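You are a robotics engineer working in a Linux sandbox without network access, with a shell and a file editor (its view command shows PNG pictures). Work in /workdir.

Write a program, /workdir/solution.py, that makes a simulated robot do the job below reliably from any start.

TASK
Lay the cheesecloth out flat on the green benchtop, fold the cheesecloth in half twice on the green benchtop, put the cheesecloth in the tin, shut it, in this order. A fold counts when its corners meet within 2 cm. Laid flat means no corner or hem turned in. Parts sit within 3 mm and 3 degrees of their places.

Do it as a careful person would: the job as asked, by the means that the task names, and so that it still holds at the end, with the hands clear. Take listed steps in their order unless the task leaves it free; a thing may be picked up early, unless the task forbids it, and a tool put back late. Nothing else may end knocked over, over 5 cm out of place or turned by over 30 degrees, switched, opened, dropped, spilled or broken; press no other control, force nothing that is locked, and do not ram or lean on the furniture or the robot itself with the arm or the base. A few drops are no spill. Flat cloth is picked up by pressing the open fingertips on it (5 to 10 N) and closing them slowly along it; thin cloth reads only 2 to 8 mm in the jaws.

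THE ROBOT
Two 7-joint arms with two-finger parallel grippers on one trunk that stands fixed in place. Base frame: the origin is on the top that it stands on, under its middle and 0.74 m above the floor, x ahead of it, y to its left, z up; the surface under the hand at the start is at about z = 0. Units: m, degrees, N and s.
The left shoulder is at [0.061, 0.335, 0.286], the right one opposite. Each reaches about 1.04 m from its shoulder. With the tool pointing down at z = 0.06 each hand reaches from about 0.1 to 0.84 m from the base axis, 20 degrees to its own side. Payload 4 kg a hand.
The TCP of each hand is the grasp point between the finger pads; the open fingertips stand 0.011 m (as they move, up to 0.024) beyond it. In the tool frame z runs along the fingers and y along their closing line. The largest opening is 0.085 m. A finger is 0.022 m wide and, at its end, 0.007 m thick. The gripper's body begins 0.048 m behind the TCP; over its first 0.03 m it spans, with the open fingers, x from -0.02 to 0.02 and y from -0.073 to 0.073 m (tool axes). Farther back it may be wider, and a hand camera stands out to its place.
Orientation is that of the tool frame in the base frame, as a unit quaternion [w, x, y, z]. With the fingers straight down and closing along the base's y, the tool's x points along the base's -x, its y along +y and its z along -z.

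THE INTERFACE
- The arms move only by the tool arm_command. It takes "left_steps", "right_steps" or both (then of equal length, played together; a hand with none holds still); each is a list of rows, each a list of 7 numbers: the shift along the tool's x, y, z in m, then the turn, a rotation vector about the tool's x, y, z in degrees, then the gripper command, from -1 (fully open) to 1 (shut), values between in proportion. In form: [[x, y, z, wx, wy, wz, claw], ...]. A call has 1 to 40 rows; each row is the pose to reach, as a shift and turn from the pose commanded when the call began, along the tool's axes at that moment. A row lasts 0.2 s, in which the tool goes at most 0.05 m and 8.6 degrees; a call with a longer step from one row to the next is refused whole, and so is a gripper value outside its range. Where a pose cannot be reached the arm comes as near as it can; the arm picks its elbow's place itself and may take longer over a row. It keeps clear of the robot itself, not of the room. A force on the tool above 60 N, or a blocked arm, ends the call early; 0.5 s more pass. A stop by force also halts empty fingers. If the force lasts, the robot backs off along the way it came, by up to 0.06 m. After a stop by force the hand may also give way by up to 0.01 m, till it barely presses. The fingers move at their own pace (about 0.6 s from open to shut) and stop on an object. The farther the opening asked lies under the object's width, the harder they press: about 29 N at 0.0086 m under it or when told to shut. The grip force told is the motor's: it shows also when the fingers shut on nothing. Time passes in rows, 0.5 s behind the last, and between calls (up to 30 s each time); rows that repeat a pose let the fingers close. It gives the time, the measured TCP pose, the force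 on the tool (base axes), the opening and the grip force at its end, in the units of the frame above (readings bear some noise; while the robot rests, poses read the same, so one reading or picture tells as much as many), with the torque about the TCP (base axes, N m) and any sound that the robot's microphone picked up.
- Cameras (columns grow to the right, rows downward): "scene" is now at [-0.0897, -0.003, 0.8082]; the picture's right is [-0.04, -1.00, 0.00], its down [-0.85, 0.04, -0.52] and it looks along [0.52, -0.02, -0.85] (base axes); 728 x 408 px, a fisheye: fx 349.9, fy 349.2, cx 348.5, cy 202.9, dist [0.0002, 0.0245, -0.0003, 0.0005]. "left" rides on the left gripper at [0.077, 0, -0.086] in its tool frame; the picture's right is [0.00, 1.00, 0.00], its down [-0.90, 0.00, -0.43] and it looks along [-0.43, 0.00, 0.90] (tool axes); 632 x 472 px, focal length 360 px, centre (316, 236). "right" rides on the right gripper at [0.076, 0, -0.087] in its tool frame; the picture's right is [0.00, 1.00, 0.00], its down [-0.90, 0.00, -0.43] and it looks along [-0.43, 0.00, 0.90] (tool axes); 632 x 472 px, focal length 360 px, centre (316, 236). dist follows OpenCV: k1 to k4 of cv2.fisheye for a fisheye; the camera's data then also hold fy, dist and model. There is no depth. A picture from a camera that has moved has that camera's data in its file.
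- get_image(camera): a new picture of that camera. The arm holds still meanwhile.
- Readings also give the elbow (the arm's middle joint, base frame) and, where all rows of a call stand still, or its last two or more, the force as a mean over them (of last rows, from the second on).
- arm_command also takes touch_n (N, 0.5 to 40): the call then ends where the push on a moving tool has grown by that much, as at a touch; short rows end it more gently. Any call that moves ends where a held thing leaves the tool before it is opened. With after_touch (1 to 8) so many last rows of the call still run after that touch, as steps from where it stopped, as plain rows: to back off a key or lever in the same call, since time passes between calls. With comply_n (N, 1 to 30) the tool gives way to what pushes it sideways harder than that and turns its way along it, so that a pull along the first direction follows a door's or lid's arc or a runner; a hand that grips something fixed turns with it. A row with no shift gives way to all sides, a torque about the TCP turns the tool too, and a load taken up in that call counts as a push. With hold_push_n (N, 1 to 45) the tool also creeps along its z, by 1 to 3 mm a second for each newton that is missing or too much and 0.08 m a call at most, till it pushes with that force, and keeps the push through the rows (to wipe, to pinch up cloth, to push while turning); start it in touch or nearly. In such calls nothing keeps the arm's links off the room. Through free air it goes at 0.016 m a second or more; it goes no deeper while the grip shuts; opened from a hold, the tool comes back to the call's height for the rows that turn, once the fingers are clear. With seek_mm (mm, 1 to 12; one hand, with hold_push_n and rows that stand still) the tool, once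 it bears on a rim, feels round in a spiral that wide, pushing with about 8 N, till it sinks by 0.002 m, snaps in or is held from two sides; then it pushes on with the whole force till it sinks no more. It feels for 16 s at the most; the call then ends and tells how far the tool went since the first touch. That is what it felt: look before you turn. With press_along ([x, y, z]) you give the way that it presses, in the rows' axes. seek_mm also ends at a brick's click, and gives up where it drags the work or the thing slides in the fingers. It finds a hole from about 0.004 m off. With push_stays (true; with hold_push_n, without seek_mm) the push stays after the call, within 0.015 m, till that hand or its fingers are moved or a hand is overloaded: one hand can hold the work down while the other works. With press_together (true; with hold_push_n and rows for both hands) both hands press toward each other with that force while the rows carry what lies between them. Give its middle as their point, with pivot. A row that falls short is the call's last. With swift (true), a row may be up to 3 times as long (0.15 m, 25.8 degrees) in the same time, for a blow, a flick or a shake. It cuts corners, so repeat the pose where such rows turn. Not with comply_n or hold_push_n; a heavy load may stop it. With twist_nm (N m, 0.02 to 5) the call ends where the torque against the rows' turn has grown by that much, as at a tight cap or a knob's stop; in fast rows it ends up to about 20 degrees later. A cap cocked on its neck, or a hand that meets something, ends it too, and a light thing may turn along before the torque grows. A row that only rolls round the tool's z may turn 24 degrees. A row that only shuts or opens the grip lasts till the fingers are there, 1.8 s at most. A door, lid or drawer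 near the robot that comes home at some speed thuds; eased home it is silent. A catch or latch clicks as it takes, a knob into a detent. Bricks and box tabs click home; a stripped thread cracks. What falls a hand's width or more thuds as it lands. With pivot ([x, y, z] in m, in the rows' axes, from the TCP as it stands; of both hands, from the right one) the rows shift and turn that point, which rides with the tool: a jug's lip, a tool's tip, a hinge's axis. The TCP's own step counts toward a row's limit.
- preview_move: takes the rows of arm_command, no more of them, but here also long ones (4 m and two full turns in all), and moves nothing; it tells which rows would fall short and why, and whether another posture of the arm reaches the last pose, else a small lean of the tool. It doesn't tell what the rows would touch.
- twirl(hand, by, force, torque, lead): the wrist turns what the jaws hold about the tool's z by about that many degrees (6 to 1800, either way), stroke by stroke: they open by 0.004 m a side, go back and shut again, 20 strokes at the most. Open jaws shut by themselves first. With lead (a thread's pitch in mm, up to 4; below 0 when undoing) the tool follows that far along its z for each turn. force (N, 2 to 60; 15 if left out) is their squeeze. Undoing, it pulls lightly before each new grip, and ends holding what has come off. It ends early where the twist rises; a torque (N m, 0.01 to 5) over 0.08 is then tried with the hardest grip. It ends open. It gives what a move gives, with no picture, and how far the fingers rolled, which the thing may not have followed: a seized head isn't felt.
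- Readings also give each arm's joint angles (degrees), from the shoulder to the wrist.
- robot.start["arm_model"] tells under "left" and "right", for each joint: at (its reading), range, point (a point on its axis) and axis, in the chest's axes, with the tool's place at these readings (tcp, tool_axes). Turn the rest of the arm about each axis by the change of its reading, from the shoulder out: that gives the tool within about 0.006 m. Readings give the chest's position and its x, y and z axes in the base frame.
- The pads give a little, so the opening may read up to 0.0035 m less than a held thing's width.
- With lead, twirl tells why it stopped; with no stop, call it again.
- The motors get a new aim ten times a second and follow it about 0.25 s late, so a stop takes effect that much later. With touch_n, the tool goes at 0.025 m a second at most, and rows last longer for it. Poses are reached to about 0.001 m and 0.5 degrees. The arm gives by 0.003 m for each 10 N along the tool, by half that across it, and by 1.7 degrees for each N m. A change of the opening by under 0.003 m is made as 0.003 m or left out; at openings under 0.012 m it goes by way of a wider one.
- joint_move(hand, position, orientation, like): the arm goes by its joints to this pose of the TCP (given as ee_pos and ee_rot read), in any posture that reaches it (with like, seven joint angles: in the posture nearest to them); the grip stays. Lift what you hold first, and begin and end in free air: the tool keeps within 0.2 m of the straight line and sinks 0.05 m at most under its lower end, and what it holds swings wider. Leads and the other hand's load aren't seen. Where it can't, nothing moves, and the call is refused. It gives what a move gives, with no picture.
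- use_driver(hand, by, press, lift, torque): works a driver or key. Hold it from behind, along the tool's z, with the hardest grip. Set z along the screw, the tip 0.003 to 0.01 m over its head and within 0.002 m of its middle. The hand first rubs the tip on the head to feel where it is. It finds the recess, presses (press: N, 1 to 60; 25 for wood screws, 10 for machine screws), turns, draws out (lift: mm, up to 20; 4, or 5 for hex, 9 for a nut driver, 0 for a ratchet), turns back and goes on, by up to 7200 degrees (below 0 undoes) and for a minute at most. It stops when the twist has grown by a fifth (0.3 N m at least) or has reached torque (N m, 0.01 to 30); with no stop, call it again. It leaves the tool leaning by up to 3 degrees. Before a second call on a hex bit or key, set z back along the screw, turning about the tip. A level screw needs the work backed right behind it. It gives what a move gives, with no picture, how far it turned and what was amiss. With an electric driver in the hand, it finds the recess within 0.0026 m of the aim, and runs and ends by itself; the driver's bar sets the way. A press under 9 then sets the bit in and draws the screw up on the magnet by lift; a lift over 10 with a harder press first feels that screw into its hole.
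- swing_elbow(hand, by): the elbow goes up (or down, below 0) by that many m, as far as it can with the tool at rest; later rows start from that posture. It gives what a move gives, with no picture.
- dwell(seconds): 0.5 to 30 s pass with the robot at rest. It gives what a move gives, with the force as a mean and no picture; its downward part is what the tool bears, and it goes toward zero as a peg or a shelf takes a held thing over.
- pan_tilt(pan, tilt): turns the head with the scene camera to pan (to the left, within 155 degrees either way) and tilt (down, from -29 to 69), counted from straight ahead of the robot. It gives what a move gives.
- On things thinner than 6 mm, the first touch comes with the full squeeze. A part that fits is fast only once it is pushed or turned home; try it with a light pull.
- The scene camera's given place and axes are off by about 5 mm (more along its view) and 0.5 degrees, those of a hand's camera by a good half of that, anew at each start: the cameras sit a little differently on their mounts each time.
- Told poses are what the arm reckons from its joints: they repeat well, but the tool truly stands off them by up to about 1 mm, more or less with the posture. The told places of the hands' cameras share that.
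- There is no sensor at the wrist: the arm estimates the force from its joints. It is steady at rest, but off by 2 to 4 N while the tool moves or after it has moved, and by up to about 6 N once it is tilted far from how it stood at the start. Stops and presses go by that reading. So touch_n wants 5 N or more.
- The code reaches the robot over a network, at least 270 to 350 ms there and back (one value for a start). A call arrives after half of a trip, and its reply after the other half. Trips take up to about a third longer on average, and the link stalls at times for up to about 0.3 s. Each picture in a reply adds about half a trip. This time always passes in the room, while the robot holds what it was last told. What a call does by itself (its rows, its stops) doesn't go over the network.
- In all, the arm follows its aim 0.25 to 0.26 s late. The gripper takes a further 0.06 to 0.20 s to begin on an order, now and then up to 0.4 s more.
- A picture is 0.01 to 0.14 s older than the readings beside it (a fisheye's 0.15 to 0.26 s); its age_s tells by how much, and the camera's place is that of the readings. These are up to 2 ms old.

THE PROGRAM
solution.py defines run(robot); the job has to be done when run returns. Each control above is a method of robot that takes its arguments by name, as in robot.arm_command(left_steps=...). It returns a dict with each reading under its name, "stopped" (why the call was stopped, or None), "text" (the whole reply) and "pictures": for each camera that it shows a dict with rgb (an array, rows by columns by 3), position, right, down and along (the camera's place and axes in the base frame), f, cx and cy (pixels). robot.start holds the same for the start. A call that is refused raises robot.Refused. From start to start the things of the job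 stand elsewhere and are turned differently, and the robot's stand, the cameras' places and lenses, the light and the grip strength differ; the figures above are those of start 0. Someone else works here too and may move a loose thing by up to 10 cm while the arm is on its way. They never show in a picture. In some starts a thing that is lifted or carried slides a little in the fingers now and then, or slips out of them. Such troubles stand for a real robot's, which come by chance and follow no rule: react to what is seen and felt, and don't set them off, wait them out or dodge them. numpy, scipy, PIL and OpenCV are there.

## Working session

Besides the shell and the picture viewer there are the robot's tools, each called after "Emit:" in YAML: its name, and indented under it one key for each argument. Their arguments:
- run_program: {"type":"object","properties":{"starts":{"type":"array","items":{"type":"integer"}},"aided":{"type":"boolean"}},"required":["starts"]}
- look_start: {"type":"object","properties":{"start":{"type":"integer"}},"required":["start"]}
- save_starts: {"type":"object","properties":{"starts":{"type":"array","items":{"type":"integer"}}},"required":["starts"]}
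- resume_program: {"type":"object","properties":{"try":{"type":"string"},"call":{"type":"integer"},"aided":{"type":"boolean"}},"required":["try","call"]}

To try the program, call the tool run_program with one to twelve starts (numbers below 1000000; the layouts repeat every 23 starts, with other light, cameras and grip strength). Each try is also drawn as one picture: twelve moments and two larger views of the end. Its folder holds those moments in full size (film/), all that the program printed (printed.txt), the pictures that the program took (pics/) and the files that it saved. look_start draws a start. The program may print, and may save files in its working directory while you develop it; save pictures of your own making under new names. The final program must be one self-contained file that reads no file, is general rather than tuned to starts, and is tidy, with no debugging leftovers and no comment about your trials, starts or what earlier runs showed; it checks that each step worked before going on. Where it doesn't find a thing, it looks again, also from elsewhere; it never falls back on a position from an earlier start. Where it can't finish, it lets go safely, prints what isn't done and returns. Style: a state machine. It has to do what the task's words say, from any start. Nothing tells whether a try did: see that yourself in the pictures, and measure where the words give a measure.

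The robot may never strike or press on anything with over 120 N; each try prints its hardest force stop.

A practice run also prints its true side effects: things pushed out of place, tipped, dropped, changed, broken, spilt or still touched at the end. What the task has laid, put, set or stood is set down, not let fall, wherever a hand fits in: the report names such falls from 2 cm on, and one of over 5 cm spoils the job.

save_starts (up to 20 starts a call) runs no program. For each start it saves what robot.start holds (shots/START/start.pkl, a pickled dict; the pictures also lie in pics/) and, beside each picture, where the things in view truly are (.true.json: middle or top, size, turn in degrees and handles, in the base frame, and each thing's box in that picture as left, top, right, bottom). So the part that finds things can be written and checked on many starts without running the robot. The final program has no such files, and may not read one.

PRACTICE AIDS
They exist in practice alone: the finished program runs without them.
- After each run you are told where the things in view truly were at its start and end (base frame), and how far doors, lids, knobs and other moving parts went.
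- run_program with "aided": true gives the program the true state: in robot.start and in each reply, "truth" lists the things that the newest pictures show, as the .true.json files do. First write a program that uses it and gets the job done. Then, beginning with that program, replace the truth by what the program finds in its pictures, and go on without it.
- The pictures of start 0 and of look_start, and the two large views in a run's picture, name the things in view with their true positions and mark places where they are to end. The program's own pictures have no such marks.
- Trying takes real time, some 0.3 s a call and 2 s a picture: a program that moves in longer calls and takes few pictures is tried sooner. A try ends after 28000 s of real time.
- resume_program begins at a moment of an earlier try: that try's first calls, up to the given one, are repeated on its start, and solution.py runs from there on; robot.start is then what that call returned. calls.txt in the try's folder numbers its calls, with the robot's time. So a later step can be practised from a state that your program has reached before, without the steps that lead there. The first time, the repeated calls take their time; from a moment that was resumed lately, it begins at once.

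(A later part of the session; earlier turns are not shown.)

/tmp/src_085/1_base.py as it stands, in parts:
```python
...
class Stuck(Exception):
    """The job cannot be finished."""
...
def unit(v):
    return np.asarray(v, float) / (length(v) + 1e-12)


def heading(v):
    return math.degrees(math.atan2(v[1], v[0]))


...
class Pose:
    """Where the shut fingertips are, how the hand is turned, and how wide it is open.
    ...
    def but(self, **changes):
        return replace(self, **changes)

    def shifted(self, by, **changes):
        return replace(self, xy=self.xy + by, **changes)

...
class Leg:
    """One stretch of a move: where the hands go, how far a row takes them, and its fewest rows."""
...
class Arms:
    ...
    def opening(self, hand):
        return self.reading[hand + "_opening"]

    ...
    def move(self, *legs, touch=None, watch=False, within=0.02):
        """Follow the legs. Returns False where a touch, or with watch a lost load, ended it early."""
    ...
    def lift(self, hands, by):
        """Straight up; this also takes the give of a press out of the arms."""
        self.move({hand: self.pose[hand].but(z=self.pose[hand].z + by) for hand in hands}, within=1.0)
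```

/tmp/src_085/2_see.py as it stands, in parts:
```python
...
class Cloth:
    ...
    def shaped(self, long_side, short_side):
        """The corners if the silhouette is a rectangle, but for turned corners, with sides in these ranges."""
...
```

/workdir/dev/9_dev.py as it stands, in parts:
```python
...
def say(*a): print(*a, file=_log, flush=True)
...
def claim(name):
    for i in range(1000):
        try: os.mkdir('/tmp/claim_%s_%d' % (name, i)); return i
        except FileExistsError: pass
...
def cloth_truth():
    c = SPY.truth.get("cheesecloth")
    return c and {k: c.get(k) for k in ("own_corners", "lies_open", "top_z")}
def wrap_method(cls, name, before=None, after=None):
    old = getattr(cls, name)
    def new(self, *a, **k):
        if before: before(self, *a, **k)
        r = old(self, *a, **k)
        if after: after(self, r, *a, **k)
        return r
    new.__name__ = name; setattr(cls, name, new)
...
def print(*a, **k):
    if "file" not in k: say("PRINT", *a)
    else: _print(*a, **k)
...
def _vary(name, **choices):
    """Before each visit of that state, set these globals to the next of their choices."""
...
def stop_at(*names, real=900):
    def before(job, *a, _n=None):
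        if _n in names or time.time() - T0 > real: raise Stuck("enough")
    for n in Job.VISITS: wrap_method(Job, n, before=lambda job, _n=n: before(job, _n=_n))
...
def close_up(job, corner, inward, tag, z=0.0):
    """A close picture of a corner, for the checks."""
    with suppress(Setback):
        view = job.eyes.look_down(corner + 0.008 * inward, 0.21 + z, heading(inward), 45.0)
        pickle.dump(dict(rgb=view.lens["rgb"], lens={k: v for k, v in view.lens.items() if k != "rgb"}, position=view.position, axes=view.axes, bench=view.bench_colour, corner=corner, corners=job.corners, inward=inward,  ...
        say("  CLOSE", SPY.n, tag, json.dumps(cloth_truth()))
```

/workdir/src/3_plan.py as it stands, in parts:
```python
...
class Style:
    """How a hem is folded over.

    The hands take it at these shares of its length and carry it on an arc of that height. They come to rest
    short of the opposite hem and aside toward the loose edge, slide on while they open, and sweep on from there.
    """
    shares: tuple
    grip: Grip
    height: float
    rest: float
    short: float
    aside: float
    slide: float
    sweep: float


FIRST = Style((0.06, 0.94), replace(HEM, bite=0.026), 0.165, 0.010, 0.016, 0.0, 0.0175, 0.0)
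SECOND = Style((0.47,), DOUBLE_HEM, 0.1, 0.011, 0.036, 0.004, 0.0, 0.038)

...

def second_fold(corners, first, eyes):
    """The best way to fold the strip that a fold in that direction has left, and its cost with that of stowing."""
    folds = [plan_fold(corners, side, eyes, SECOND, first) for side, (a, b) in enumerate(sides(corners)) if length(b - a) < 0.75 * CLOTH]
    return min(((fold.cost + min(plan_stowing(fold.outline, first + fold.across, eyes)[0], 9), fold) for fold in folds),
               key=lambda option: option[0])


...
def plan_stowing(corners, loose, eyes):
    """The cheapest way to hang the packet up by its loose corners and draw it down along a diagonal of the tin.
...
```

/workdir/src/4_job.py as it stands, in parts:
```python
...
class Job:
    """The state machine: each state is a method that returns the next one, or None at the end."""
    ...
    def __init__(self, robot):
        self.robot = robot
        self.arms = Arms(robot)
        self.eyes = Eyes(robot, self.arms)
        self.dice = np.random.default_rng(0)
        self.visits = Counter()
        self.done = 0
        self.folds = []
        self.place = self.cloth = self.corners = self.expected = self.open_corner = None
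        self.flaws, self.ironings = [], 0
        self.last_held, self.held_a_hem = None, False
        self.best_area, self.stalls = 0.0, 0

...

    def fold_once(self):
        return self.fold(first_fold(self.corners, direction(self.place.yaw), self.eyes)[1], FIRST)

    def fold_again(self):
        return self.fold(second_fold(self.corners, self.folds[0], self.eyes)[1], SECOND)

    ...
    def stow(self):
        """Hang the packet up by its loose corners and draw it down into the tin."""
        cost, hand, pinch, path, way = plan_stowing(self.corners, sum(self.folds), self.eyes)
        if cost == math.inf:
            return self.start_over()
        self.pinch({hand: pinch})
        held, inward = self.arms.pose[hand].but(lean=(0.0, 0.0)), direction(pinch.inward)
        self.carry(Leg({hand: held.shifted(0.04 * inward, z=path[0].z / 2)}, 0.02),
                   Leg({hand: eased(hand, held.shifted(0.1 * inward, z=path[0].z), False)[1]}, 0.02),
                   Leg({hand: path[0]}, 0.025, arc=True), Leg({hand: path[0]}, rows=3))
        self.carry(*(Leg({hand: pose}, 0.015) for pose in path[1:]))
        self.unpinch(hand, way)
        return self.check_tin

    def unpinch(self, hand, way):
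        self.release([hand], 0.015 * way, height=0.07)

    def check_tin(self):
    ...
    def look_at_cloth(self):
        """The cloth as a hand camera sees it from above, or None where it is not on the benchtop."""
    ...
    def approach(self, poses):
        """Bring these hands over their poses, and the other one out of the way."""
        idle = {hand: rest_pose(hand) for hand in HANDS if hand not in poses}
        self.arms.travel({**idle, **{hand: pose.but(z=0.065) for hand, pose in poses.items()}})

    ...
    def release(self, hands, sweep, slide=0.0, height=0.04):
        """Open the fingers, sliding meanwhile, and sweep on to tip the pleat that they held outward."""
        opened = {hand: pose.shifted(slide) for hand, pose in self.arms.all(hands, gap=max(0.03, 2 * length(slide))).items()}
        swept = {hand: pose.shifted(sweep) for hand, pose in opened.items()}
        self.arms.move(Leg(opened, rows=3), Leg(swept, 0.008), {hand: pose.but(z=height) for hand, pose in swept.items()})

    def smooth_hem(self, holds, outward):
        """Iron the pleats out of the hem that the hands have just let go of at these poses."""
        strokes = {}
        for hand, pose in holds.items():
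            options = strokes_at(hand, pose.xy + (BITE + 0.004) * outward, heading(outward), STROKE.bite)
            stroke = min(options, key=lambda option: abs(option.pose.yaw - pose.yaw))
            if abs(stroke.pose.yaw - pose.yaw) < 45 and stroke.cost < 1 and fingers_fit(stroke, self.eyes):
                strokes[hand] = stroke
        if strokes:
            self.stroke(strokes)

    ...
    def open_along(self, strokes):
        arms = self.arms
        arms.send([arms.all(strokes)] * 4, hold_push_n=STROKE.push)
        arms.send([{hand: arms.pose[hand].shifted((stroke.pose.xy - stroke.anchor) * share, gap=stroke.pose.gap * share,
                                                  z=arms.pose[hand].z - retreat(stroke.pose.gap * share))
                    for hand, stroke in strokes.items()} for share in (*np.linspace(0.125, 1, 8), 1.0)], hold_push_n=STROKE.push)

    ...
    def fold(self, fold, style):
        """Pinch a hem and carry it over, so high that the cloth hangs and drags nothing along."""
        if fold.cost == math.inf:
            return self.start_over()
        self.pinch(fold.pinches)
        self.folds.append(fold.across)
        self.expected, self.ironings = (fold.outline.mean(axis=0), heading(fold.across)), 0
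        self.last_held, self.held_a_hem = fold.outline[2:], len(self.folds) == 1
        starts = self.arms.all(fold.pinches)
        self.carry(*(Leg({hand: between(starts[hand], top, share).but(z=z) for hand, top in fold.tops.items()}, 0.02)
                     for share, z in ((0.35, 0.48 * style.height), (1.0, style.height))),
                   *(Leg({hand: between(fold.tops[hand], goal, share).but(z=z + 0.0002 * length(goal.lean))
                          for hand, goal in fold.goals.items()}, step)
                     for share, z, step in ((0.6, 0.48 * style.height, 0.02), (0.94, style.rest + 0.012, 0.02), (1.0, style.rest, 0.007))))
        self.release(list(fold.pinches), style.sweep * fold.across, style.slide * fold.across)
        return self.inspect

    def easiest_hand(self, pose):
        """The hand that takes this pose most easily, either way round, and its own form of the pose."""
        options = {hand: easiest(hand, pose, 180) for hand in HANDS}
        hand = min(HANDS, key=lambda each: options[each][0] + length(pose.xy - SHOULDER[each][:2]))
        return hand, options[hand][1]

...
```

```bash
cd /workdir; ls runs | cut -c1-3 | sort | uniq -c | awk '{printf "%s:%s ",$2,$1}'; echo; python3 dev/g2.py $(seq -s, -f %03g 60 85) 2>&1 | cut -c1-260 | awk '{print $1,$2,$0}' | sed -E 's/^([^ ]+ [^ ]+) .* (K[0-9]+\/[0-9]+.*)/\1 \2/' | cut -c1-170 | head -150
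```

```text
003:1 004:1 005:4 006:12 007:1 008:10 009:1 010:1 011:1 012:1 013:1 014:1 015:1 016:1 017:1 018:1 019:1 020:1 021:1 022:1 023:1 024:6 025:1 026:1 027:1 028:1 029:1 030:1 031:1 032:1 033:1 034:1 035:1 036:12 037:1 038:1 039:1 040:1 041:1 042:12 043:12 044:12 045:1 046:1 047:1 048:1 049:1 050:1 051:1 052:1 053:1 054:1 055:1 056:1 057:12 058:1 059:1 060:1 061:1 062:1 063:1 064:1 065:1 066:1 067:1 068:1 069:1 070:1 071:12 072:12 073:12 074:12 075:12 076:12 077:12 078:1 079:1 080:1 081:1 082:1 083:1 084:12 085:1 086:12 087:12 
071_0 pre( K22/22
071_1 pre( K59/46
071_2 pre( K19/18
071_3 pre( K28/28
071_4 pre( K123/123
071_5 pre( K22/22
071_6 pre( K35/35
071_8 pre( K187/187
071_9 pre( K87/87
071_10 pre( K187/187
071_11 pre( K29/29
072_0 pre( K198/198
072_4 pre( K36/34
072_8 pre( K213/213
072_9 pre( K59/59
072_11 pre( K198/198
072_13 pre( K38/37
072_14 pre( K27/27
072_17 pre( K30/26
074_0 3.6 K33/27
074_0 2.9 K80/69
074_1 4.4 K25/23
/074_start2 odd /074_start2 odd ['11.7']
074_4 3.1 K127/122
074_4 4.3 K17/11
/074_start5 odd /074_start5 odd ['2.4']
074_5 4.0 K38/35
074_7 3.2 K27/27
074_7 3.6 K36/36
074_9 5.9 K22/17
074_11 4.5 K19/16
074_11 3.5 K68/67
074_12 6.8 K19/15
074_14 2.9 K203/202
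074_17 4.0 K22/22
074_20 4.4 K16/12
074_20 2.8 K37/37
075_0 3.1 K67/67
075_1 6.0 K23/19
/075_start2 odd /075_start2 odd ['9.2']
075_2 5.3 K14/10
075_4 4.3 K45/45
075_4 4.7 K47/25
075_6 4.4 K22/20
075_8 2.7 K31/29
075_9 5.3 K24/15
075_10 3.5 K44/36
075_13 3.2 K27/20
075_14 4.5 K21/20
075_15 4.0 K22/18
/077_start0 no /077_start0 no release ['4.3']
/077_start0 no /077_start0 no release ['10.8']
/077_start0 no /077_start0 no release ['8.9']
/077_start4 no /077_start4 no release ['4.7']
/077_start4 no /077_start4 no release ['4.3']
/077_start4 no /077_start4 no release ['4.0']
/077_start6 no /077_start6 no release ['4.1']
/077_start6 no /077_start6 no release ['3.7']
/077_start6 no /077_start6 no release ['10.9']
/077_start6 no /077_start6 no release ['3.7']
/077_start8 no /077_start8 no release ['3.6']
/077_start9 no /077_start9 no release ['4.0']
/077_start9 no /077_start9 no release ['6.3']
/077_start9 no /077_start9 no release ['2.3']
/077_start9 no /077_start9 no release ['3.3']
/077_start9 no /077_start9 no release ['4.0']
077_start10 no 077_start10 no release ['3.9']
077_start10 no 077_start10 no release ['9.0']
077_start11 no 077_start11 no release ['4.5']
077_start11 no 077_start11 no release ['3.2']
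077_start11 no 077_start11 no release ['3.2']
077_start13 no 077_start13 no release ['4.4']
077_start13 no 077_start13 no release ['3.6']
077_start13 no 077_start13 no release ['2.7']
077_start13 no 077_start13 no release ['4.1']
077_start14 no 077_start14 no release ['3.2']
077_start14 no 077_start14 no release ['4.0']
077_start14 no 077_start14 no release ['4.5']
077_start20 no 077_start20 no release ['4.4']
077_start20 no 077_start20 no release ['3.9']
077_start20 no 077_start20 no release ['4.4']
Traceback (most Traceback (most recent call last):
File "/workdir/dev/g2.py",   File "/workdir/dev/g2.py", line 22, in <module>
u=(s[~m2].mean(0)-s[m2].mean(0))[:2]; u/=np.linalg.norm(u);     u=(s[~m2].mean(0)-s[m2].mean(0))[:2]; u/=np.linalg.norm(u); v=np.array([-u[1],u[0]]); v*=np.sign(v@(flat[~
~~~~^^^^^                                                                                                          ~~~~^^^^^
TypeError: 'NoneType' TypeError: 'NoneType' object is not subscriptable
```

```bash
cd /workdir; for r in 071 072 073; do for d in runs/${r}_start*; do grep -A9 "STATE fold_again" $d/log.txt | grep -E "PINCH|VARY|Leg|hold_push" | head -3 | cut -c1-230; done | head -14; echo; done; sed -n 1,40p runs/072_start4/solution.py 2>/dev/null | head -3; ls runs/072_start4 | head -20; ls /tmp/src_*
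```

```text
  PINCH [('left', [0.314, -0.231], 88, -182, [-0.0, -5.0], 0.0, False)]
    #90 t=229.9 rows=4 {'hold_push_n': 14}  ('l', [0.314, -0.256, 0.023], [-1.0, -1.0, 11.0], 0.0415, [73, 64, 14])
    #91 t=231.7 rows=5 {'hold_push_n': 14}  ('l', [0.315, -0.237, 0.025], [-0.0, -5.0, 14.0], 0.0031, [72, 61, 14])
  PINCH [('right', [0.301, 0.087], -86, -176, [-0.0, 5.0], 0.0, False)]
    #109 t=275.3 rows=4 {'hold_push_n': 14}  ('r', [0.298, 0.111, 0.023], [-2.0, -0.0, 11.0], 0.0416, [74, 49, 19])
    #110 t=277.1 rows=5 {'hold_push_n': 14}  ('r', [0.302, 0.093, 0.025], [-1.0, 2.0, 14.0], 0.0048, [73, 47, 19])
  PINCH [('left', [0.2, 0.028], 45, -225, [-4.0, -4.0], 0.0, False)]
    #186 t=472.9 rows=4 {'hold_push_n': 14}  ('l', [0.183, 0.01, 0.023], [-2.0, -0.0, 12.0], 0.0421, [67, 36, -7])
    #187 t=474.8 rows=5 {'hold_push_n': 14}  ('l', [0.198, 0.023, 0.026], [-1.0, -3.0, 12.0], 0.0027, [65, 35, -7])
  PINCH [('right', [0.293, 0.172], -90, -180, [0.0, 5.0], 0.0, False)]
    #88 t=235.7 rows=4 {'hold_push_n': 14}  ('r', [0.293, 0.197, 0.023], [-1.0, 2.0, 12.0], 0.0413, [73, 56, 12])
    #89 t=237.6 rows=5 {'hold_push_n': 14}  ('r', [0.293, 0.178, 0.025], [0.0, 5.0, 12.0], 0.004, [72, 54, 12])
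  PINCH [('right', [0.231, 0.126], -87, -177, [-0.0, 5.0], 0.0, False)]
    #107 t=303.2 rows=4 {'hold_push_n': 14}  ('r', [0.23, 0.15, 0.022], [-1.0, 2.0, 13.0], 0.0425, [82, 50, 17])

  PINCH [('left', [0.558, 0.064], -179, -89, [3.0, 6.0], 0.0, False), ('right', [0.559, -0.078], -179, -269, [3.0, -6.0], 0.0, False)]
    #85 t=222.9 rows=4 {'hold_push_n': 14}  ('l', [0.579, 0.066, 0.024], [-2.0, 2.0, 13.0], 0.0379, [38, 56, 29]) ('r', [0.581, -0.081, 0.024], [-2.0, -2.0, 12.0], 0.0384, [25, 54, 5])
    #86 t=224.8 rows=5 {'hold_push_n': 14}  ('l', [0.563, 0.064, 0.026], [2.0, -0.0, 12.0], 0.0029, [40, 54, 29]) ('r', [0.565, -0.078, 0.026], [2.0, 2.0, 15.0], 0.0031, [26, 52, 5])
  PINCH [('left', [0.551, 0.003], -178, -88, [3.0, 6.0], 0.0, False), ('right', [0.553, -0.143], -178, -268, [3.0, -6.0], 0.0, False)]
    #88 t=232.0 rows=4 {'hold_push_n': 14}  ('l', [0.573, 0.005, 0.024], [-2.0, 3.0, 13.0], 0.038, [40, 58, 24]) ('r', [0.576, -0.144, 0.024], [-3.0, -2.0, 12.0], 0.038, [25, 52, 16])
    #89 t=234.0 rows=5 {'hold_push_n': 14}  ('l', [0.556, 0.002, 0.026], [4.0, -2.0, 14.0], 0.004, [42, 56, 24]) ('r', [0.558, -0.143, 0.026], [4.0, 1.0, 12.0], 0.0025, [26, 50, 15])
  PINCH [('left', [0.248, 0.044], 14, -256, [-6.0, 11.0], 0.0, False), ('right', [0.277, -0.091], 14, -256, [-0.0, -12.0], 0.0, False)]
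    #117 t=308.2 rows=4 {'hold_push_n': 14}  ('l', [0.228, 0.044, 0.025], [-4.0, 1.0, 15.0], 0.0381, [57, 33, -2]) ('r', [0.259, -0.1, 0.026], [1.0, -2.0, 14.0], 0.0376, [24, 35, -21])
    #118 t=310.1 rows=5 {'hold_push_n': 14}  ('l', [0.246, 0.045, 0.026], [-5.0, -3.0, 14.0], 0.0027, [53, 33, -2]) ('r', [0.276, -0.094, 0.026], [-5.0, -0.0, 14.0], 0.0027, [26, 34, -16])
  PINCH [('left', [0.555, 0.112], -175, -85, [2.0, 6.0], 0.0, False), ('right', [0.569, -0.033], -175, -265, [4.0, -6.0], 0.0, False)]
    #80 t=237.4 rows=4 {'hold_push_n': 14}  ('l', [0.577, 0.116, 0.024], [-1.0, 2.0, 14.0], 0.0381, [45, 60, 50]) ('r', [0.59, -0.032, 0.024], [-1.0, -1.0, 14.0], 0.0384, [39, 59, 28])
    #81 t=239.8 rows=5 {'hold_push_n': 14}  ('l', [0.56, 0.113, 0.026], [2.0, 1.0, 14.0], 0.0029, [46, 58, 50]) ('r', [0.574, -0.032, 0.026], [3.0, 2.0, 13.0], 0.0024, [40, 57, 28])
  PINCH [('left', [0.559, 0.094], -179, -89, [3.0, 6.0], 0.0, False), ('right', [0.566, -0.05], -179, -269, [3.0, -6.0], 0.0, False)]
    #92 t=254.1 rows=4 {'hold_push_n': 14}  ('l', [0.581, 0.096, 0.024], [-0.0, 2.0, 14.0], 0.038, [45, 61, 49]) ('r', [0.587, -0.052, 0.024], [-3.0, -4.0, 13.0], 0.0376, [40, 58, 31])


"""Lay the cheesecloth flat, fold it in half twice, put it in the tin and shut the tin.

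The job is a state machine (class Job). Every state looks, acts, looks again and names the
c01.pkl
c02.pkl
c03.pkl
c04.pkl
c05.pkl
c06.pkl
c07.pkl
c08.pkl
c09.pkl
calls.txt
film
film.png
log.txt
pics
printed.txt
solution.py
v01_cloth.png
v02_cloth.png
v03_cloth.png
v04_cloth.png
/tmp/src_042:
1_base.py
2_see.py
3_plan.py
4_job.py

/tmp/src_044:
1_base.py
2_see.py
3_plan.py
4_job.py

/tmp/src_070:
1_base.py
2_see.py
3_plan.py
4_job.py

/tmp/src_071:
1_base.py
2_see.py
3_plan.py
4_job.py

/tmp/src_073:
1_base.py
2_see.py
3_plan.py
4_job.py

/tmp/src_085:
1_base.py
2_see.py
3_plan.py
4_job.py
```

```bash
cd /workdir; for d in runs/084_* runs/086_* runs/087_*; do echo "$(basename $d) $(grep -m1 'STATE fold_once' $d/log.txt | cut -d' ' -f3,4)"; done | sed 's/_start/ /' | sort -k2,2n | awk '{printf "%s/%s %s %s; ",$1,$2,$3,$4}'; echo
python3 - <<'E'
import re
p='/workdir/src/4_job.py'; s=open(p).read()
s=s.replace('''        self.unpinch(hand, way)
        return self.check_tin

    def unpinch(self, hand, way):
        self.release([hand], 0.015 * way, height=0.07)
''','''        self.unpinch(hand, pinch, way)
        return self.check_tin
''')
s=s.replace('''    def smooth_hem(self, holds, outward):''','''    def unpinch(self, hand, pinch, outward):
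        """Undo a pinch: the inner finger pins the cloth while the outer one draws the pleat out."""
        pose, gap = self.arms.pose[hand], pinch.grip.bite
        self.open_along({hand: replace(pinch, pose=pose.shifted(outward * gap / 2, gap=gap), anchor=pose.xy)})
        self.arms.lift([hand], 0.07)

    def smooth_hem(self, holds, outward):''')
s=s.replace('''        self.pinch(fold.pinches)
        self.folds.append(fold.across)
''','''        self.pinch(fold.pinches)
        for hand, pinch in fold.pinches.items():
            if not style.thickness[0] < self.arms.opening(hand) < style.thickness[1]:
                self.missed.append(fold.across)
                self.arms.move({hand: self.arms.pose[hand].but(z=0.009)})
                self.unpinch(hand, pinch, -fold.across)
                return self.inspect
        self.folds.append(fold.across)
''')
s=s.replace("second_fold(self.corners, self.folds[0], self.eyes)[1], SECOND)","second_fold(self.corners, self.folds[0], self.eyes, self.missed)[1], SECOND)")
s=s.replace('''    def fold_once(self):
''','''    def fold_once(self):
        self.missed = []
''')
s=s.replace('''        self.folds = []
        self.place =''','''        self.folds, self.missed = [], []
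        self.place =''')
open(p,'w').write(s)
p='/workdir/src/3_plan.py'; s=open(p).read()
s=s.replace('''    sweep: float

''','''    sweep: float
    thickness: tuple

''')
s=s.replace("0.0175, 0.0)","0.0175, 0.0, (0.0, 1.0))").replace("0.004, 0.0, 0.038)","0.004, 0.0, 0.038, (0.0043, 0.0079))")
s=s.replace("def second_fold(corners, first, eyes):","def second_fold(corners, first, eyes, missed=()):")
s=s.replace('''    return min(((fold.cost + min(plan_stowing(fold.outline, first + fold.across, eyes)[0], 9), fold) for fold in folds),
               key=lambda option: option[0])''','''    return min(((fold.cost + min(plan_stowing(fold.outline, first + fold.across, eyes)[0], 9)
                 + 3 * sum(way @ fold.across for way in missed), fold) for fold in folds), key=lambda option: option[0])''')
open(p,'w').write(s)
E
cp dev/variant.py dev/variant_087.py; python3 - <<'E'
s=open('/workdir/dev/variant_087.py').read()
head=s[:s.index('stop_at(real=1700)')]
open('/workdir/dev/9_dev.py','a').write(head)
E
cat > dev/variant.py <<'E'
stop_at("bring_lid", "take_out", "unfold", real=1150)
_k = claim("v088"); _n = Counter()
_vary("fold_again", v=[dict(bite=0.048, margin=0.009, tilt=2.2, rock=5.8, push=22, short=0.046, sweep=0.053, height=0.095), dict(bite=0.06, margin=0.009, tilt=2.0, rock=6.0, push=22, short=0.058, sweep=0.067, height=0.085)])
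def _loose(job, tag):
    job.corners = job.cloth.shaped((0.15, 0.21), (0.15, 0.21)) if job.cloth else None
    if job.corners is not None:
        v, u = job.folds; c = max(job.corners, key=lambda q: q @ (u + v)); close_up(job, c, -unit(u + v), tag); return True
_inspect = Job.inspect
def inspect(job):
    if len(job.folds) == 2 and not _n["f2"]:
        _n["f2"] = 1; job.cloth = job.look_at_cloth()
        if _loose(job, "f2"):
            say("  NOTE brush")
            v, u = job.folds; c = max(job.corners, key=lambda q: q @ (u + v)); way = unit(u + 0.35 * v); end = c - 0.025 * v + 0.012 * u
            hand, pose = job.easiest_hand(Pose(end - 0.12 * way, 0.0095, heading(way) + 90, 0.0))
            job.approach({hand: pose}); job.arms.move(Leg({hand: pose}, 0.015), Leg({hand: pose.but(xy=end)}, 0.012), {hand: pose.but(xy=end, z=0.05)})
            job.cloth = job.look_at_cloth(); _loose(job, "f2b")
            if job.corners is not None: job.done = 3; return job.stow
        raise Stuck("enough")
    return _inspect(job)
Job.inspect = inspect
wrap_method(Job, "unpinch", before=lambda job, *a: say("  UNPINCH", json.dumps(cloth_truth())), after=lambda job, r, hand, pinch, way: (say("  UNPINCHED", json.dumps(cloth_truth())), len(job.folds) == 2 and close_up(job, job.arms.pose[hand].xy + 0.032 * way, -way, "t0")))
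E
dev/build.sh; sed -n 1,12p dev/variant.py | head -3; tail -12 dev/9_dev.py | cut -c1-150
```

```text
084/0 t=124.1 real=204; 086/0 t=130.3 real=210; 086/1 t=176.8 real=287; 087/1 t=179.3 real=364; 084/2 t=231.3 real=432; 086/2 t=671.4 real=1306; 084/3  ; 086/3 t=403.2 real=888; 084/4 t=127.1 real=210; 086/4 t=196.1 real=336; 084/5  ; 086/5 t=275.5 real=503; 086/6 t=173.7 real=286; 086/7 t=614.8 real=1230; 084/8 t=246.3 real=417; 086/8 t=461.8 real=855; 086/9 t=211.3 real=341; 086/10 t=349.1 real=723; 084/11 t=165.8 real=314; 086/11 t=169.9 real=298; 087/12 t=436.3 real=1164; 084/13 t=173.4 real=335; 087/13 t=165.5 real=377; 084/14 t=157.5 real=305; 087/14 t=159.4 real=390; 087/15 t=239.7 real=494; 084/16 t=193.1 real=415; 087/16 t=147.5 real=366; 087/17 t=183.4 real=384; 084/18 t=278.2 real=590; 087/18 t=220.2 real=471; 087/19 t=149.3 real=371; 084/20 t=156.3 real=331; 087/20 t=154.2 real=370; 087/21 t=179.4 real=386; 087/22 t=166.3 real=373; 
1925 solution.py
stop_at("bring_lid", "take_out", "unfold", real=1150)
_k = claim("v088"); _n = Counter()
_vary("fold_again", v=[dict(bite=0.048, margin=0.009, tilt=2.2, rock=5.8, push=22, short=0.046, sweep=0.053, height=0.095), dict(bite=0.06, margin=0.009, tilt=2.0, rock=6.0, push=22, short=0.058, sweep=0.067, height=0.085)])
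def stop_at(*names, real=900):
    def before(job, *a, _n=None):
        if _n in names or time.time() - T0 > real: raise Stuck("enough")
    for n in Job.VISITS: wrap_method(Job, n, before=lambda job, _n=n: before(job, _n=_n))
wrap_method(Job, "release", after=lambda job, *a, **k: say("  RELEASED", json.dumps(cloth_truth())))
wrap_method(Job, "pinch", after=lambda job, r, p, *a: say("  OPENING", *["%.1f" % (1000 * job.arms.opening(h)) for h in p]))
def close_up(job, corner, inward, tag, z=0.0):
    """A close picture of a corner, for the checks."""
    with suppress(Setback):
        view = job.eyes.look_down(corner + 0.008 * inward, 0.21 + z, heading(inward), 45.0)
        pickle.dump(dict(rgb=view.lens["rgb"], lens={k: v for k, v in view.lens.items() if k != "rgb"}, position=view.position, axes=view.axes, bench=
        say("  CLOSE", SPY.n, tag, json.dumps(cloth_truth()))
```

Emit:
run_program:
  starts: [23,24,27,29,34,36,37,39,295,43,44,45]
  aided: true

```text
start 23: the program ran to its end; ended at 267 s after 95 calls; force stops 0; side effects: none; picture: runs/088_start23/film.png
truly, at the start (base frame, m): cheesecloth middle [0.363, -0.005, 0.021], its own corners [[0.33, -0.099, 0.001], [0.294, 0.02, 0.001], [0.263, 0.051, 0.03], [0.48, -0.039, 0.001]], 25% lying open; green benchtop top [0.28, -0.05, 0.0], turned -90.0 degrees; cloth tin top [0.351, 0.32, 0.004], turned 64.0 degrees; tin middle [0.351, 0.32, 0.023], turned 64.0 degrees; blue tin lid middle [0.354, -0.369, 0.022], turned -25.0 degrees
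truly, at the end (base frame, m): cheesecloth middle [0.348, 0.289, 0.018], its own corners [[0.322, 0.407, 0.04], [0.223, 0.221, 0.02], [0.324, 0.403, 0.006], [0.336, 0.413, 0.005]], 30% lying open; green benchtop top [0.28, -0.05, 0.0], turned -90.0 degrees; cloth tin top [0.351, 0.32, 0.004], turned 64.0 degrees; tin middle [0.351, 0.32, 0.023], turned 64.0 degrees; blue tin lid middle [0.345, -0.472, 0.022], turned 0.0 degrees

start 24: the program ran to its end; ended at 435 s after 162 calls; force stops 0; side effects: none; picture: runs/088_start24/film.png
truly, at the start (base frame, m): cheesecloth middle [0.416, -0.023, 0.02], its own corners [[0.339, -0.086, 0.001], [0.355, 0.043, 0.001], [0.379, 0.076, 0.038], [0.511, -0.107, 0.001]], 27% lying open; green benchtop top [0.28, -0.05, 0.0], turned -90.0 degrees; cloth tin top [0.3, 0.342, 0.004], turned -74.0 degrees; tin middle [0.3, 0.342, 0.023], turned -74.0 degrees; blue tin lid middle [0.43, -0.336, 0.022], turned 11.0 degrees
truly, at the end (base frame, m): cheesecloth middle [0.507, -0.074, 0.003], its own corners [[0.458, -0.278, 0.001], [0.356, 0.063, 0.001], [0.452, 0.112, 0.005], [0.481, -0.224, 0.001]], 56% lying open; green benchtop top [0.28, -0.05, 0.0], turned -90.0 degrees; cloth tin top [0.3, 0.342, 0.004], turned -74.0 degrees; tin middle [0.3, 0.342, 0.023], turned -74.0 degrees; blue tin lid middle [0.433, -0.445, 0.022], turned 3.0 degrees

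start 27: the program ran to its end; ended at 469 s after 183 calls; force stops 0; side effects: none; picture: runs/088_start27/film.png
truly, at the start (base frame, m): cheesecloth middle [0.474, -0.049, 0.021], its own corners [[0.415, -0.137, 0.001], [0.412, -0.01, 0.001], [0.412, 0.079, 0.007], [0.553, -0.136, 0.002]], 29% lying open; green benchtop top [0.28, -0.05, 0.0], turned -90.0 degrees; cloth tin top [0.433, 0.358, 0.004], turned 179.0 degrees; tin middle [0.433, 0.358, 0.023], turned 179.0 degrees; blue tin lid middle [0.324, -0.34, 0.022], turned 112.0 degrees
truly, at the end (base frame, m): cheesecloth middle [0.492, -0.021, 0.003], its own corners [[0.578, 0.14, 0.013], [0.558, -0.198, 0.009], [0.581, -0.195, 0.013], [0.592, 0.147, 0.002]], 51% lying open; green benchtop top [0.28, -0.05, 0.0], turned -90.0 degrees; cloth tin top [0.433, 0.358, 0.004], turned 179.0 degrees; tin middle [0.433, 0.358, 0.023], turned 179.0 degrees; blue tin lid middle [0.33, -0.428, 0.022], turned 114.0 degrees

start 29: the program ran to its end; ended at 505 s after 198 calls; force stops 0; side effects: none; picture: runs/088_start29/film.png
truly, at the start (base frame, m): cheesecloth middle [0.412, -0.067, 0.022], its own corners [[0.345, -0.144, 0.001], [0.352, -0.025, 0.001], [0.364, 0.033, 0.038], [0.54, -0.143, 0.002]], 29% lying open; green benchtop top [0.28, -0.05, 0.0], turned -90.0 degrees; cloth tin top [0.417, 0.288, 0.004], turned 81.0 degrees; tin middle [0.417, 0.288, 0.023], turned 81.0 degrees; blue tin lid middle [0.353, -0.403, 0.022], turned -30.0 degrees
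truly, at the end (base frame, m): cheesecloth middle [0.431, -0.091, 0.002], its own corners [[0.28, 0.098, 0.001], [0.613, 0.039, 0.001], [0.571, -0.288, 0.012], [0.247, -0.236, 0.017]], 97% lying open; green benchtop top [0.28, -0.05, 0.0], turned -90.0 degrees; cloth tin top [0.417, 0.288, 0.004], turned 81.0 degrees; tin middle [0.417, 0.288, 0.023], turned 81.0 degrees; blue tin lid middle [0.35, -0.484, 0.022], turned 0.0 degrees

start 34: the program ran to its end; ended at 421 s after 165 calls; force stops 0; side effects: none; picture: runs/088_start34/film.png
truly, at the start (base frame, m): cheesecloth middle [0.429, 0.01, 0.021], its own corners [[0.347, -0.05, 0.001], [0.359, 0.076, 0.001], [0.39, 0.068, 0.042], [0.477, -0.09, 0.001]], 24% lying open; green benchtop top [0.28, -0.05, 0.0], turned -90.0 degrees; cloth tin top [0.39, 0.426, 0.004], turned 6.0 degrees; tin middle [0.39, 0.426, 0.023], turned 6.0 degrees; blue tin lid middle [0.314, -0.289, 0.022], turned -175.0 degrees
truly, at the end (base frame, m): cheesecloth middle [0.487, 0.035, 0.003], its own corners [[0.449, -0.15, 0.001], [0.489, 0.121, 0.001], [0.382, 0.219, 0.001], [0.375, -0.139, 0.001]], 59% lying open; green benchtop top [0.28, -0.05, 0.0], turned -90.0 degrees; cloth tin top [0.39, 0.426, 0.004], turned 6.0 degrees; tin middle [0.39, 0.426, 0.023], turned 6.0 degrees; blue tin lid middle [0.342, -0.342, 0.022], turned 179.0 degrees

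start 36: the program ran to its end; ended at 286 s after 109 calls; force stops 0; side effects: none; picture: runs/088_start36/film.png
truly, at the start (base frame, m): cheesecloth middle [0.127, 0.128, 0.019], its own corners [[0.205, 0.163, 0.001], [0.197, 0.058, 0.001], [0.171, 0.055, 0.038], [-0.001, 0.2, 0.001]], 27% lying open; green benchtop top [0.27, 0.1, 0.0], turned 90.0 degrees; cloth tin top [0.346, -0.271, 0.004], turned 81.0 degrees; tin middle [0.346, -0.271, 0.023], turned 81.0 degrees; blue tin lid middle [0.263, 0.35, 0.022], turned -98.0 degrees
truly, at the end (base frame, m): cheesecloth middle [0.264, -0.093, 0.007], its own corners [[0.169, -0.17, 0.013], [0.193, -0.17, 0.01], [0.177, -0.18, 0.001], [0.176, -0.155, 0.025]], 25% lying open; green benchtop top [0.27, 0.1, 0.0], turned 90.0 degrees; cloth tin top [0.35, -0.3, 0.004], turned 86.0 degrees; tin middle [0.35, -0.3, 0.023], turned 86.0 degrees; blue tin lid middle [0.298, 0.485, 0.022], turned -89.0 degrees

start 37: the program ran to its end; ended at 372 s after 143 calls; force stops 0; side effects: none; picture: runs/088_start37/film.png
truly, at the start (base frame, m): cheesecloth middle [0.439, -0.047, 0.022], its own corners [[0.401, -0.141, 0.001], [0.366, -0.021, 0.001], [0.364, 0.051, 0.039], [0.506, -0.102, 0.002]], 25% lying open; green benchtop top [0.28, -0.05, 0.0], turned -90.0 degrees; cloth tin top [0.33, 0.34, 0.004], turned 163.0 degrees; tin middle [0.33, 0.34, 0.023], turned 163.0 degrees; blue tin lid middle [0.358, -0.46, 0.022], turned -29.0 degrees
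truly, at the end (base frame, m): cheesecloth middle [0.343, 0.341, 0.009], its own corners [[0.248, 0.286, 0.01], [0.241, 0.296, 0.007], [0.24, 0.299, 0.005], [0.244, 0.3, 0.007]], 26% lying open; green benchtop top [0.28, -0.05, 0.0], turned -90.0 degrees; cloth tin top [0.33, 0.34, 0.004], turned 163.0 degrees; tin middle [0.33, 0.34, 0.023], turned 163.0 degrees; blue tin lid middle [0.358, -0.46, 0.022], turned -29.0 degrees

start 39: the program ran to its end; ended at 292 s after 108 calls; force stops 0; side effects: none; picture: runs/088_start39/film.png
truly, at the start (base frame, m): cheesecloth middle [0.419, -0.075, 0.018], its own corners [[0.356, -0.158, 0.001], [0.34, -0.028, 0.001], [0.341, -0.03, 0.013], [0.549, -0.152, 0.001]], 28% lying open; green benchtop top [0.28, -0.05, 0.0], turned -90.0 degrees; cloth tin top [0.439, 0.36, 0.004], turned -14.0 degrees; tin middle [0.439, 0.36, 0.023], turned -14.0 degrees; blue tin lid middle [0.453, -0.452, 0.022], turned -162.0 degrees
truly, at the end (base frame, m): cheesecloth middle [0.448, 0.363, 0.012], its own corners [[0.35, 0.319, 0.006], [0.353, 0.314, 0.025], [0.349, 0.31, 0.005], [0.367, 0.318, 0.006]], 25% lying open; green benchtop top [0.28, -0.05, 0.0], turned -90.0 degrees; cloth tin top [0.439, 0.36, 0.004], turned -14.0 degrees; tin middle [0.439, 0.36, 0.023], turned -14.0 degrees; blue tin lid middle [0.453, -0.452, 0.022], turned -162.0 degrees

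start 295: the program ran to its end; ended at 358 s after 130 calls; force stops 0; side effects: none; picture: runs/088_start295/film.png
truly, at the start (base frame, m): cheesecloth middle [0.406, -0.018, 0.02], its own corners [[0.323, -0.079, 0.001], [0.369, 0.035, 0.001], [0.383, 0.098, 0.041], [0.464, -0.122, 0.002]], 27% lying open; green benchtop top [0.28, -0.05, 0.0], turned -90.0 degrees; cloth tin top [0.471, 0.386, 0.004], turned -83.0 degrees; tin middle [0.471, 0.386, 0.023], turned -83.0 degrees; blue tin lid middle [0.35, -0.439, 0.022], turned -59.0 degrees
truly, at the end (base frame, m): cheesecloth middle [0.275, -0.236, 0.005], its own corners [[0.211, -0.34, 0.006], [0.216, -0.332, 0.008], [0.211, -0.33, 0.002], [0.212, -0.331, 0.003]], 26% lying open; green benchtop top [0.28, -0.05, 0.0], turned -90.0 degrees; blue tin lid middle [0.35, -0.439, 0.022], turned -59.0 degrees

start 43: the program ran to its end; ended at 454 s after 171 calls; force stops 0; side effects: none; picture: runs/088_start43/film.png
truly, at the start (base frame, m): cheesecloth middle [0.378, -0.06, 0.019], its own corners [[0.314, -0.133, 0.001], [0.323, -0.014, 0.001], [0.33, -0.003, 0.013], [0.453, -0.162, 0.001]], 26% lying open; green benchtop top [0.28, -0.05, 0.0], turned -90.0 degrees; cloth tin top [0.365, 0.315, 0.004], turned -86.0 degrees; tin middle [0.365, 0.315, 0.023], turned -86.0 degrees; blue tin lid middle [0.378, -0.471, 0.022], turned 28.0 degrees
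truly, at the end (base frame, m): cheesecloth middle [0.498, -0.07, 0.007], its own corners [[0.328, 0.015, 0.009], [0.561, 0.114, 0.006], [0.488, -0.214, 0.01], [0.519, -0.259, 0.006]], 50% lying open; green benchtop top [0.28, -0.05, 0.0], turned -90.0 degrees; cloth tin top [0.365, 0.315, 0.004], turned -86.0 degrees; tin middle [0.365, 0.315, 0.023], turned -86.0 degrees; blue tin lid middle [0.378, -0.471, 0.022], turned 28.0 degrees

start 44: the program ran to its end; ended at 481 s after 186 calls; force stops 1, the hardest at 60 N; side effects: none; picture: runs/088_start44/film.png
truly, at the start (base frame, m): cheesecloth middle [0.369, -0.016, 0.017], its own corners [[0.299, -0.095, 0.001], [0.303, 0.026, 0.001], [0.276, 0.083, 0.001], [0.544, -0.051, 0.002]], 36% lying open; green benchtop top [0.28, -0.05, 0.0], turned -90.0 degrees; cloth tin top [0.373, 0.347, 0.004], turned 130.0 degrees; tin middle [0.373, 0.347, 0.023], turned 130.0 degrees; blue tin lid middle [0.362, -0.361, 0.022], turned 124.0 degrees
truly, at the end (base frame, m): cheesecloth middle [0.395, -0.062, 0.002], its own corners [[0.571, 0.108, 0.001], [0.566, -0.242, 0.001], [0.216, -0.236, 0.001], [0.224, 0.117, 0.004]], 98% lying open; green benchtop top [0.28, -0.05, 0.0], turned -90.0 degrees; cloth tin top [0.373, 0.347, 0.004], turned 130.0 degrees; tin middle [0.373, 0.347, 0.023], turned 130.0 degrees; blue tin lid middle [0.367, -0.447, 0.022], turned 90.0 degrees

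start 45: the program ran to its end; ended at 269 s after 108 calls; force stops 0; side effects: none; picture: runs/088_start45/film.png
truly, at the start (base frame, m): cheesecloth middle [0.471, -0.02, 0.021], its own corners [[0.413, -0.109, 0.001], [0.409, 0.012, 0.001], [0.423, 0.021, 0.015], [0.581, -0.076, 0.001]], 27% lying open; green benchtop top [0.28, -0.05, 0.0], turned -90.0 degrees; cloth tin top [0.399, 0.313, 0.004], turned 4.0 degrees; tin middle [0.399, 0.313, 0.023], turned 4.0 degrees; blue tin lid middle [0.333, -0.323, 0.022], turned 62.0 degrees
truly, at the end (base frame, m): cheesecloth middle [0.316, 0.117, 0.007], its own corners [[0.245, 0.134, 0.025], [0.243, 0.202, 0.001], [0.247, 0.212, 0.001], [0.23, 0.162, 0.024]], 23% lying open; green benchtop top [0.28, -0.05, 0.0], turned -90.0 degrees; cloth tin top [0.4, 0.319, 0.004], turned 3.0 degrees; tin middle [0.4, 0.319, 0.023], turned 3.0 degrees; blue tin lid middle [0.337, -0.444, 0.022], turned 90.0 degrees
```

```bash
cd /workdir; python3 dev/g2.py 088 | sed -E "s/fold_again \{'bite': ([0-9.]+).*/b\1/" | cut -c1-220; cat > dev/kk.py <<'E'
import glob,re,json,sys,numpy as np
for d in sorted(glob.glob('/workdir/runs/%s_start*'%sys.argv[1]), key=lambda s:int(s.split('start')[-1])):
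    out=[]
    for l in open(d+'/log.txt'):
        if l.startswith('STATE'): st=l.split()[1]
        if l.startswith('  OPENING') and st in('fold_once','fold_again','stow'): out.append({'fold_once':'F1','fold_again':'F2','stow':'ST'}[st]+'['+','.join(l.split()[1:])+']')
        if l.startswith('  CLOSE') or (l.startswith('  RELEASED') and st=='fold_once'):
            if '{"own' not in l: out.append(l.split()[2]); continue
            c=np.array(json.loads(l[l.index('{"own'):])['own_corners']); D=c[:,None]-c[None]; d3=np.linalg.norm(D,axis=2); d2=np.linalg.norm(D[...,:2],axis=2)
            if st=='fold_once' or l.split()[2].startswith('f1'): out.append('%d/%d'%(1000*np.sort(d3,axis=1)[:,1].max(),1000*np.sort(d2,axis=1)[:,1].max()))
            else: out.append('%s %d/%d'%(l.split()[2],1000*d3.max(),1000*d2.max()))
        if l.startswith('PRINT') or l.startswith('CRASH') or 'TINMOVED' in l: out.append('<'+l.strip()[:48].replace('PRINT ','').replace('Stopped, as ','').split('. Not')[0]+'>')
        if l.startswith('END'): out.append(' '.join(l.split()[1:3]))
    print(d.split('start')[-1],*out)
E
python3 dev/kk.py 088
```

```text
088_23       4.4        pre(  6  1) base( -9  0) held ( -74  -6 16) ( -87 -16  8) | end (  -2  -2  1) (   2   2  3) (  16   8  2) ( -72   3 12) K89/89
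088_start24 no release ['8.1']
088_start24 no release ['3.1']
088_start27 no release ['3.6']
088_27       4.4        pre( -3  1) base(  7  2) held (-102 -21  9) (-102 -29  7) | end (   0  -1  2) (   0   1  3) (  20   4  1) (  13  -1 13) K21/21
088_start29 no release ['3.1']
088_start34 no release ['3.4']
088_start34 no release ['4.2']
088_start36 no release ['3.2']
088_36       4.4        pre(  2 -4) base( 54  2) held (-127   0 28) (-134  -6 20) | end (   6   7  1) (  -6  -7 10) (  -2  16 13) ( -19  11 26) K36/26
088_37       6.5        pre(  0  2) base( -9  0) held ( -64  -8 22) ( -86 -34 29) | end (   1   0  1) (  -1   0  4) (  11  -7  7) (  -5  -5  6) K17/17
088_39       4.9        pre(  0 -3) base( -7 -1) held ( -92 -11 16) ( -94 -24  8) | end (  -1   2  1) (   1  -2  2) (  10   9 11) ( -25   0 40) K47/37
088_start43 no release ['4.1']
088_start44 no release ['34.3']
088_start44 no release ['12.0']
088_start45 no release ['3.3']
088_45       4.8        pre(  7 -4) base( 56 -1) held (-146  -5 31) (-158 -36 16) | end (  -4   2  1) (   4  -2  1) ( -44  15 24) ( -72   0 25) K81/78
088_295      4.6        pre( -2 -1) base( 17  4) held ( -80  -9 31) ( -76 -12 27) | end (   2   1  2) (  -2  -1 12) (  12  -2 10) ( -26 -13 33) K46/40
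23 F1[2.4,2.0] 12/7 F2[4.4] f2 89/89 f2b 23/23 ST[4.4] t0 223/222 <enough> t=265.8 real=704
24 F1[2.0,2.0] 19/19 F2[8.1] F1[0.8,2.0] 16/16 F2[3.1] <enough> t=434.9 real=1294
27 <make_room: the knob is not between the fin> F1[2.0,1.6] 6/3 F2[3.6] F2[4.4] f2 24/20 <inspect: the left hand fell short of its p> <enough> t=469.0 real=1211
29 F1[1.9,1.9] 22/15 F2[3.1] <enough> t=505.1 real=1226
34 F1[1.9,1.9] 8/8 F2[3.4] F1[1.9,1.9] 5/5 F2[4.2] <enough> t=420.9 real=1158
36 F1[2.0,2.0] 30/29 F2[3.2] F2[4.4] <TINMOVED [0.346, -0.271, 0.023] [0.35, -0.3, 0.0> <enough> t=285.0 real=735
37 F1[1.6,1.6] 5/3 F2[6.5] f2 17/17 <inspect: the right hand fell short of its > ST[3.9] t0 16/15 <enough> t=371.7 real=993
39 F1[1.5,1.5] 6/6 F2[4.9] f2 46/36 <inspect: the right hand fell short of its > ST[4.2] t0 23/19 <enough> t=291.2 real=802
43 F1[2.0,2.0] 7/7 F2[4.1] <spread: the fingers closed on nothing> <spread: the fingers closed on nothing> <enough> t=454.0 real=1234
44 <make_room: the knob is not between the fin> F1[2.1,2.1] 5/3 F2[34.3] F2[12.0] <enough> t=480.7 real=1187
45 F1[1.5,1.5] 8/7 F2[3.3] F2[4.8] <TINMOVED [0.399, 0.313, 0.023] [0.4, 0.319, 0.02> <enough> t=268.8 real=755
295 F1[2.1,2.1] 14/8 F2[4.6] f2 46/40 <inspect: the right hand fell short of its > <enough> t=357.5 real=944
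```

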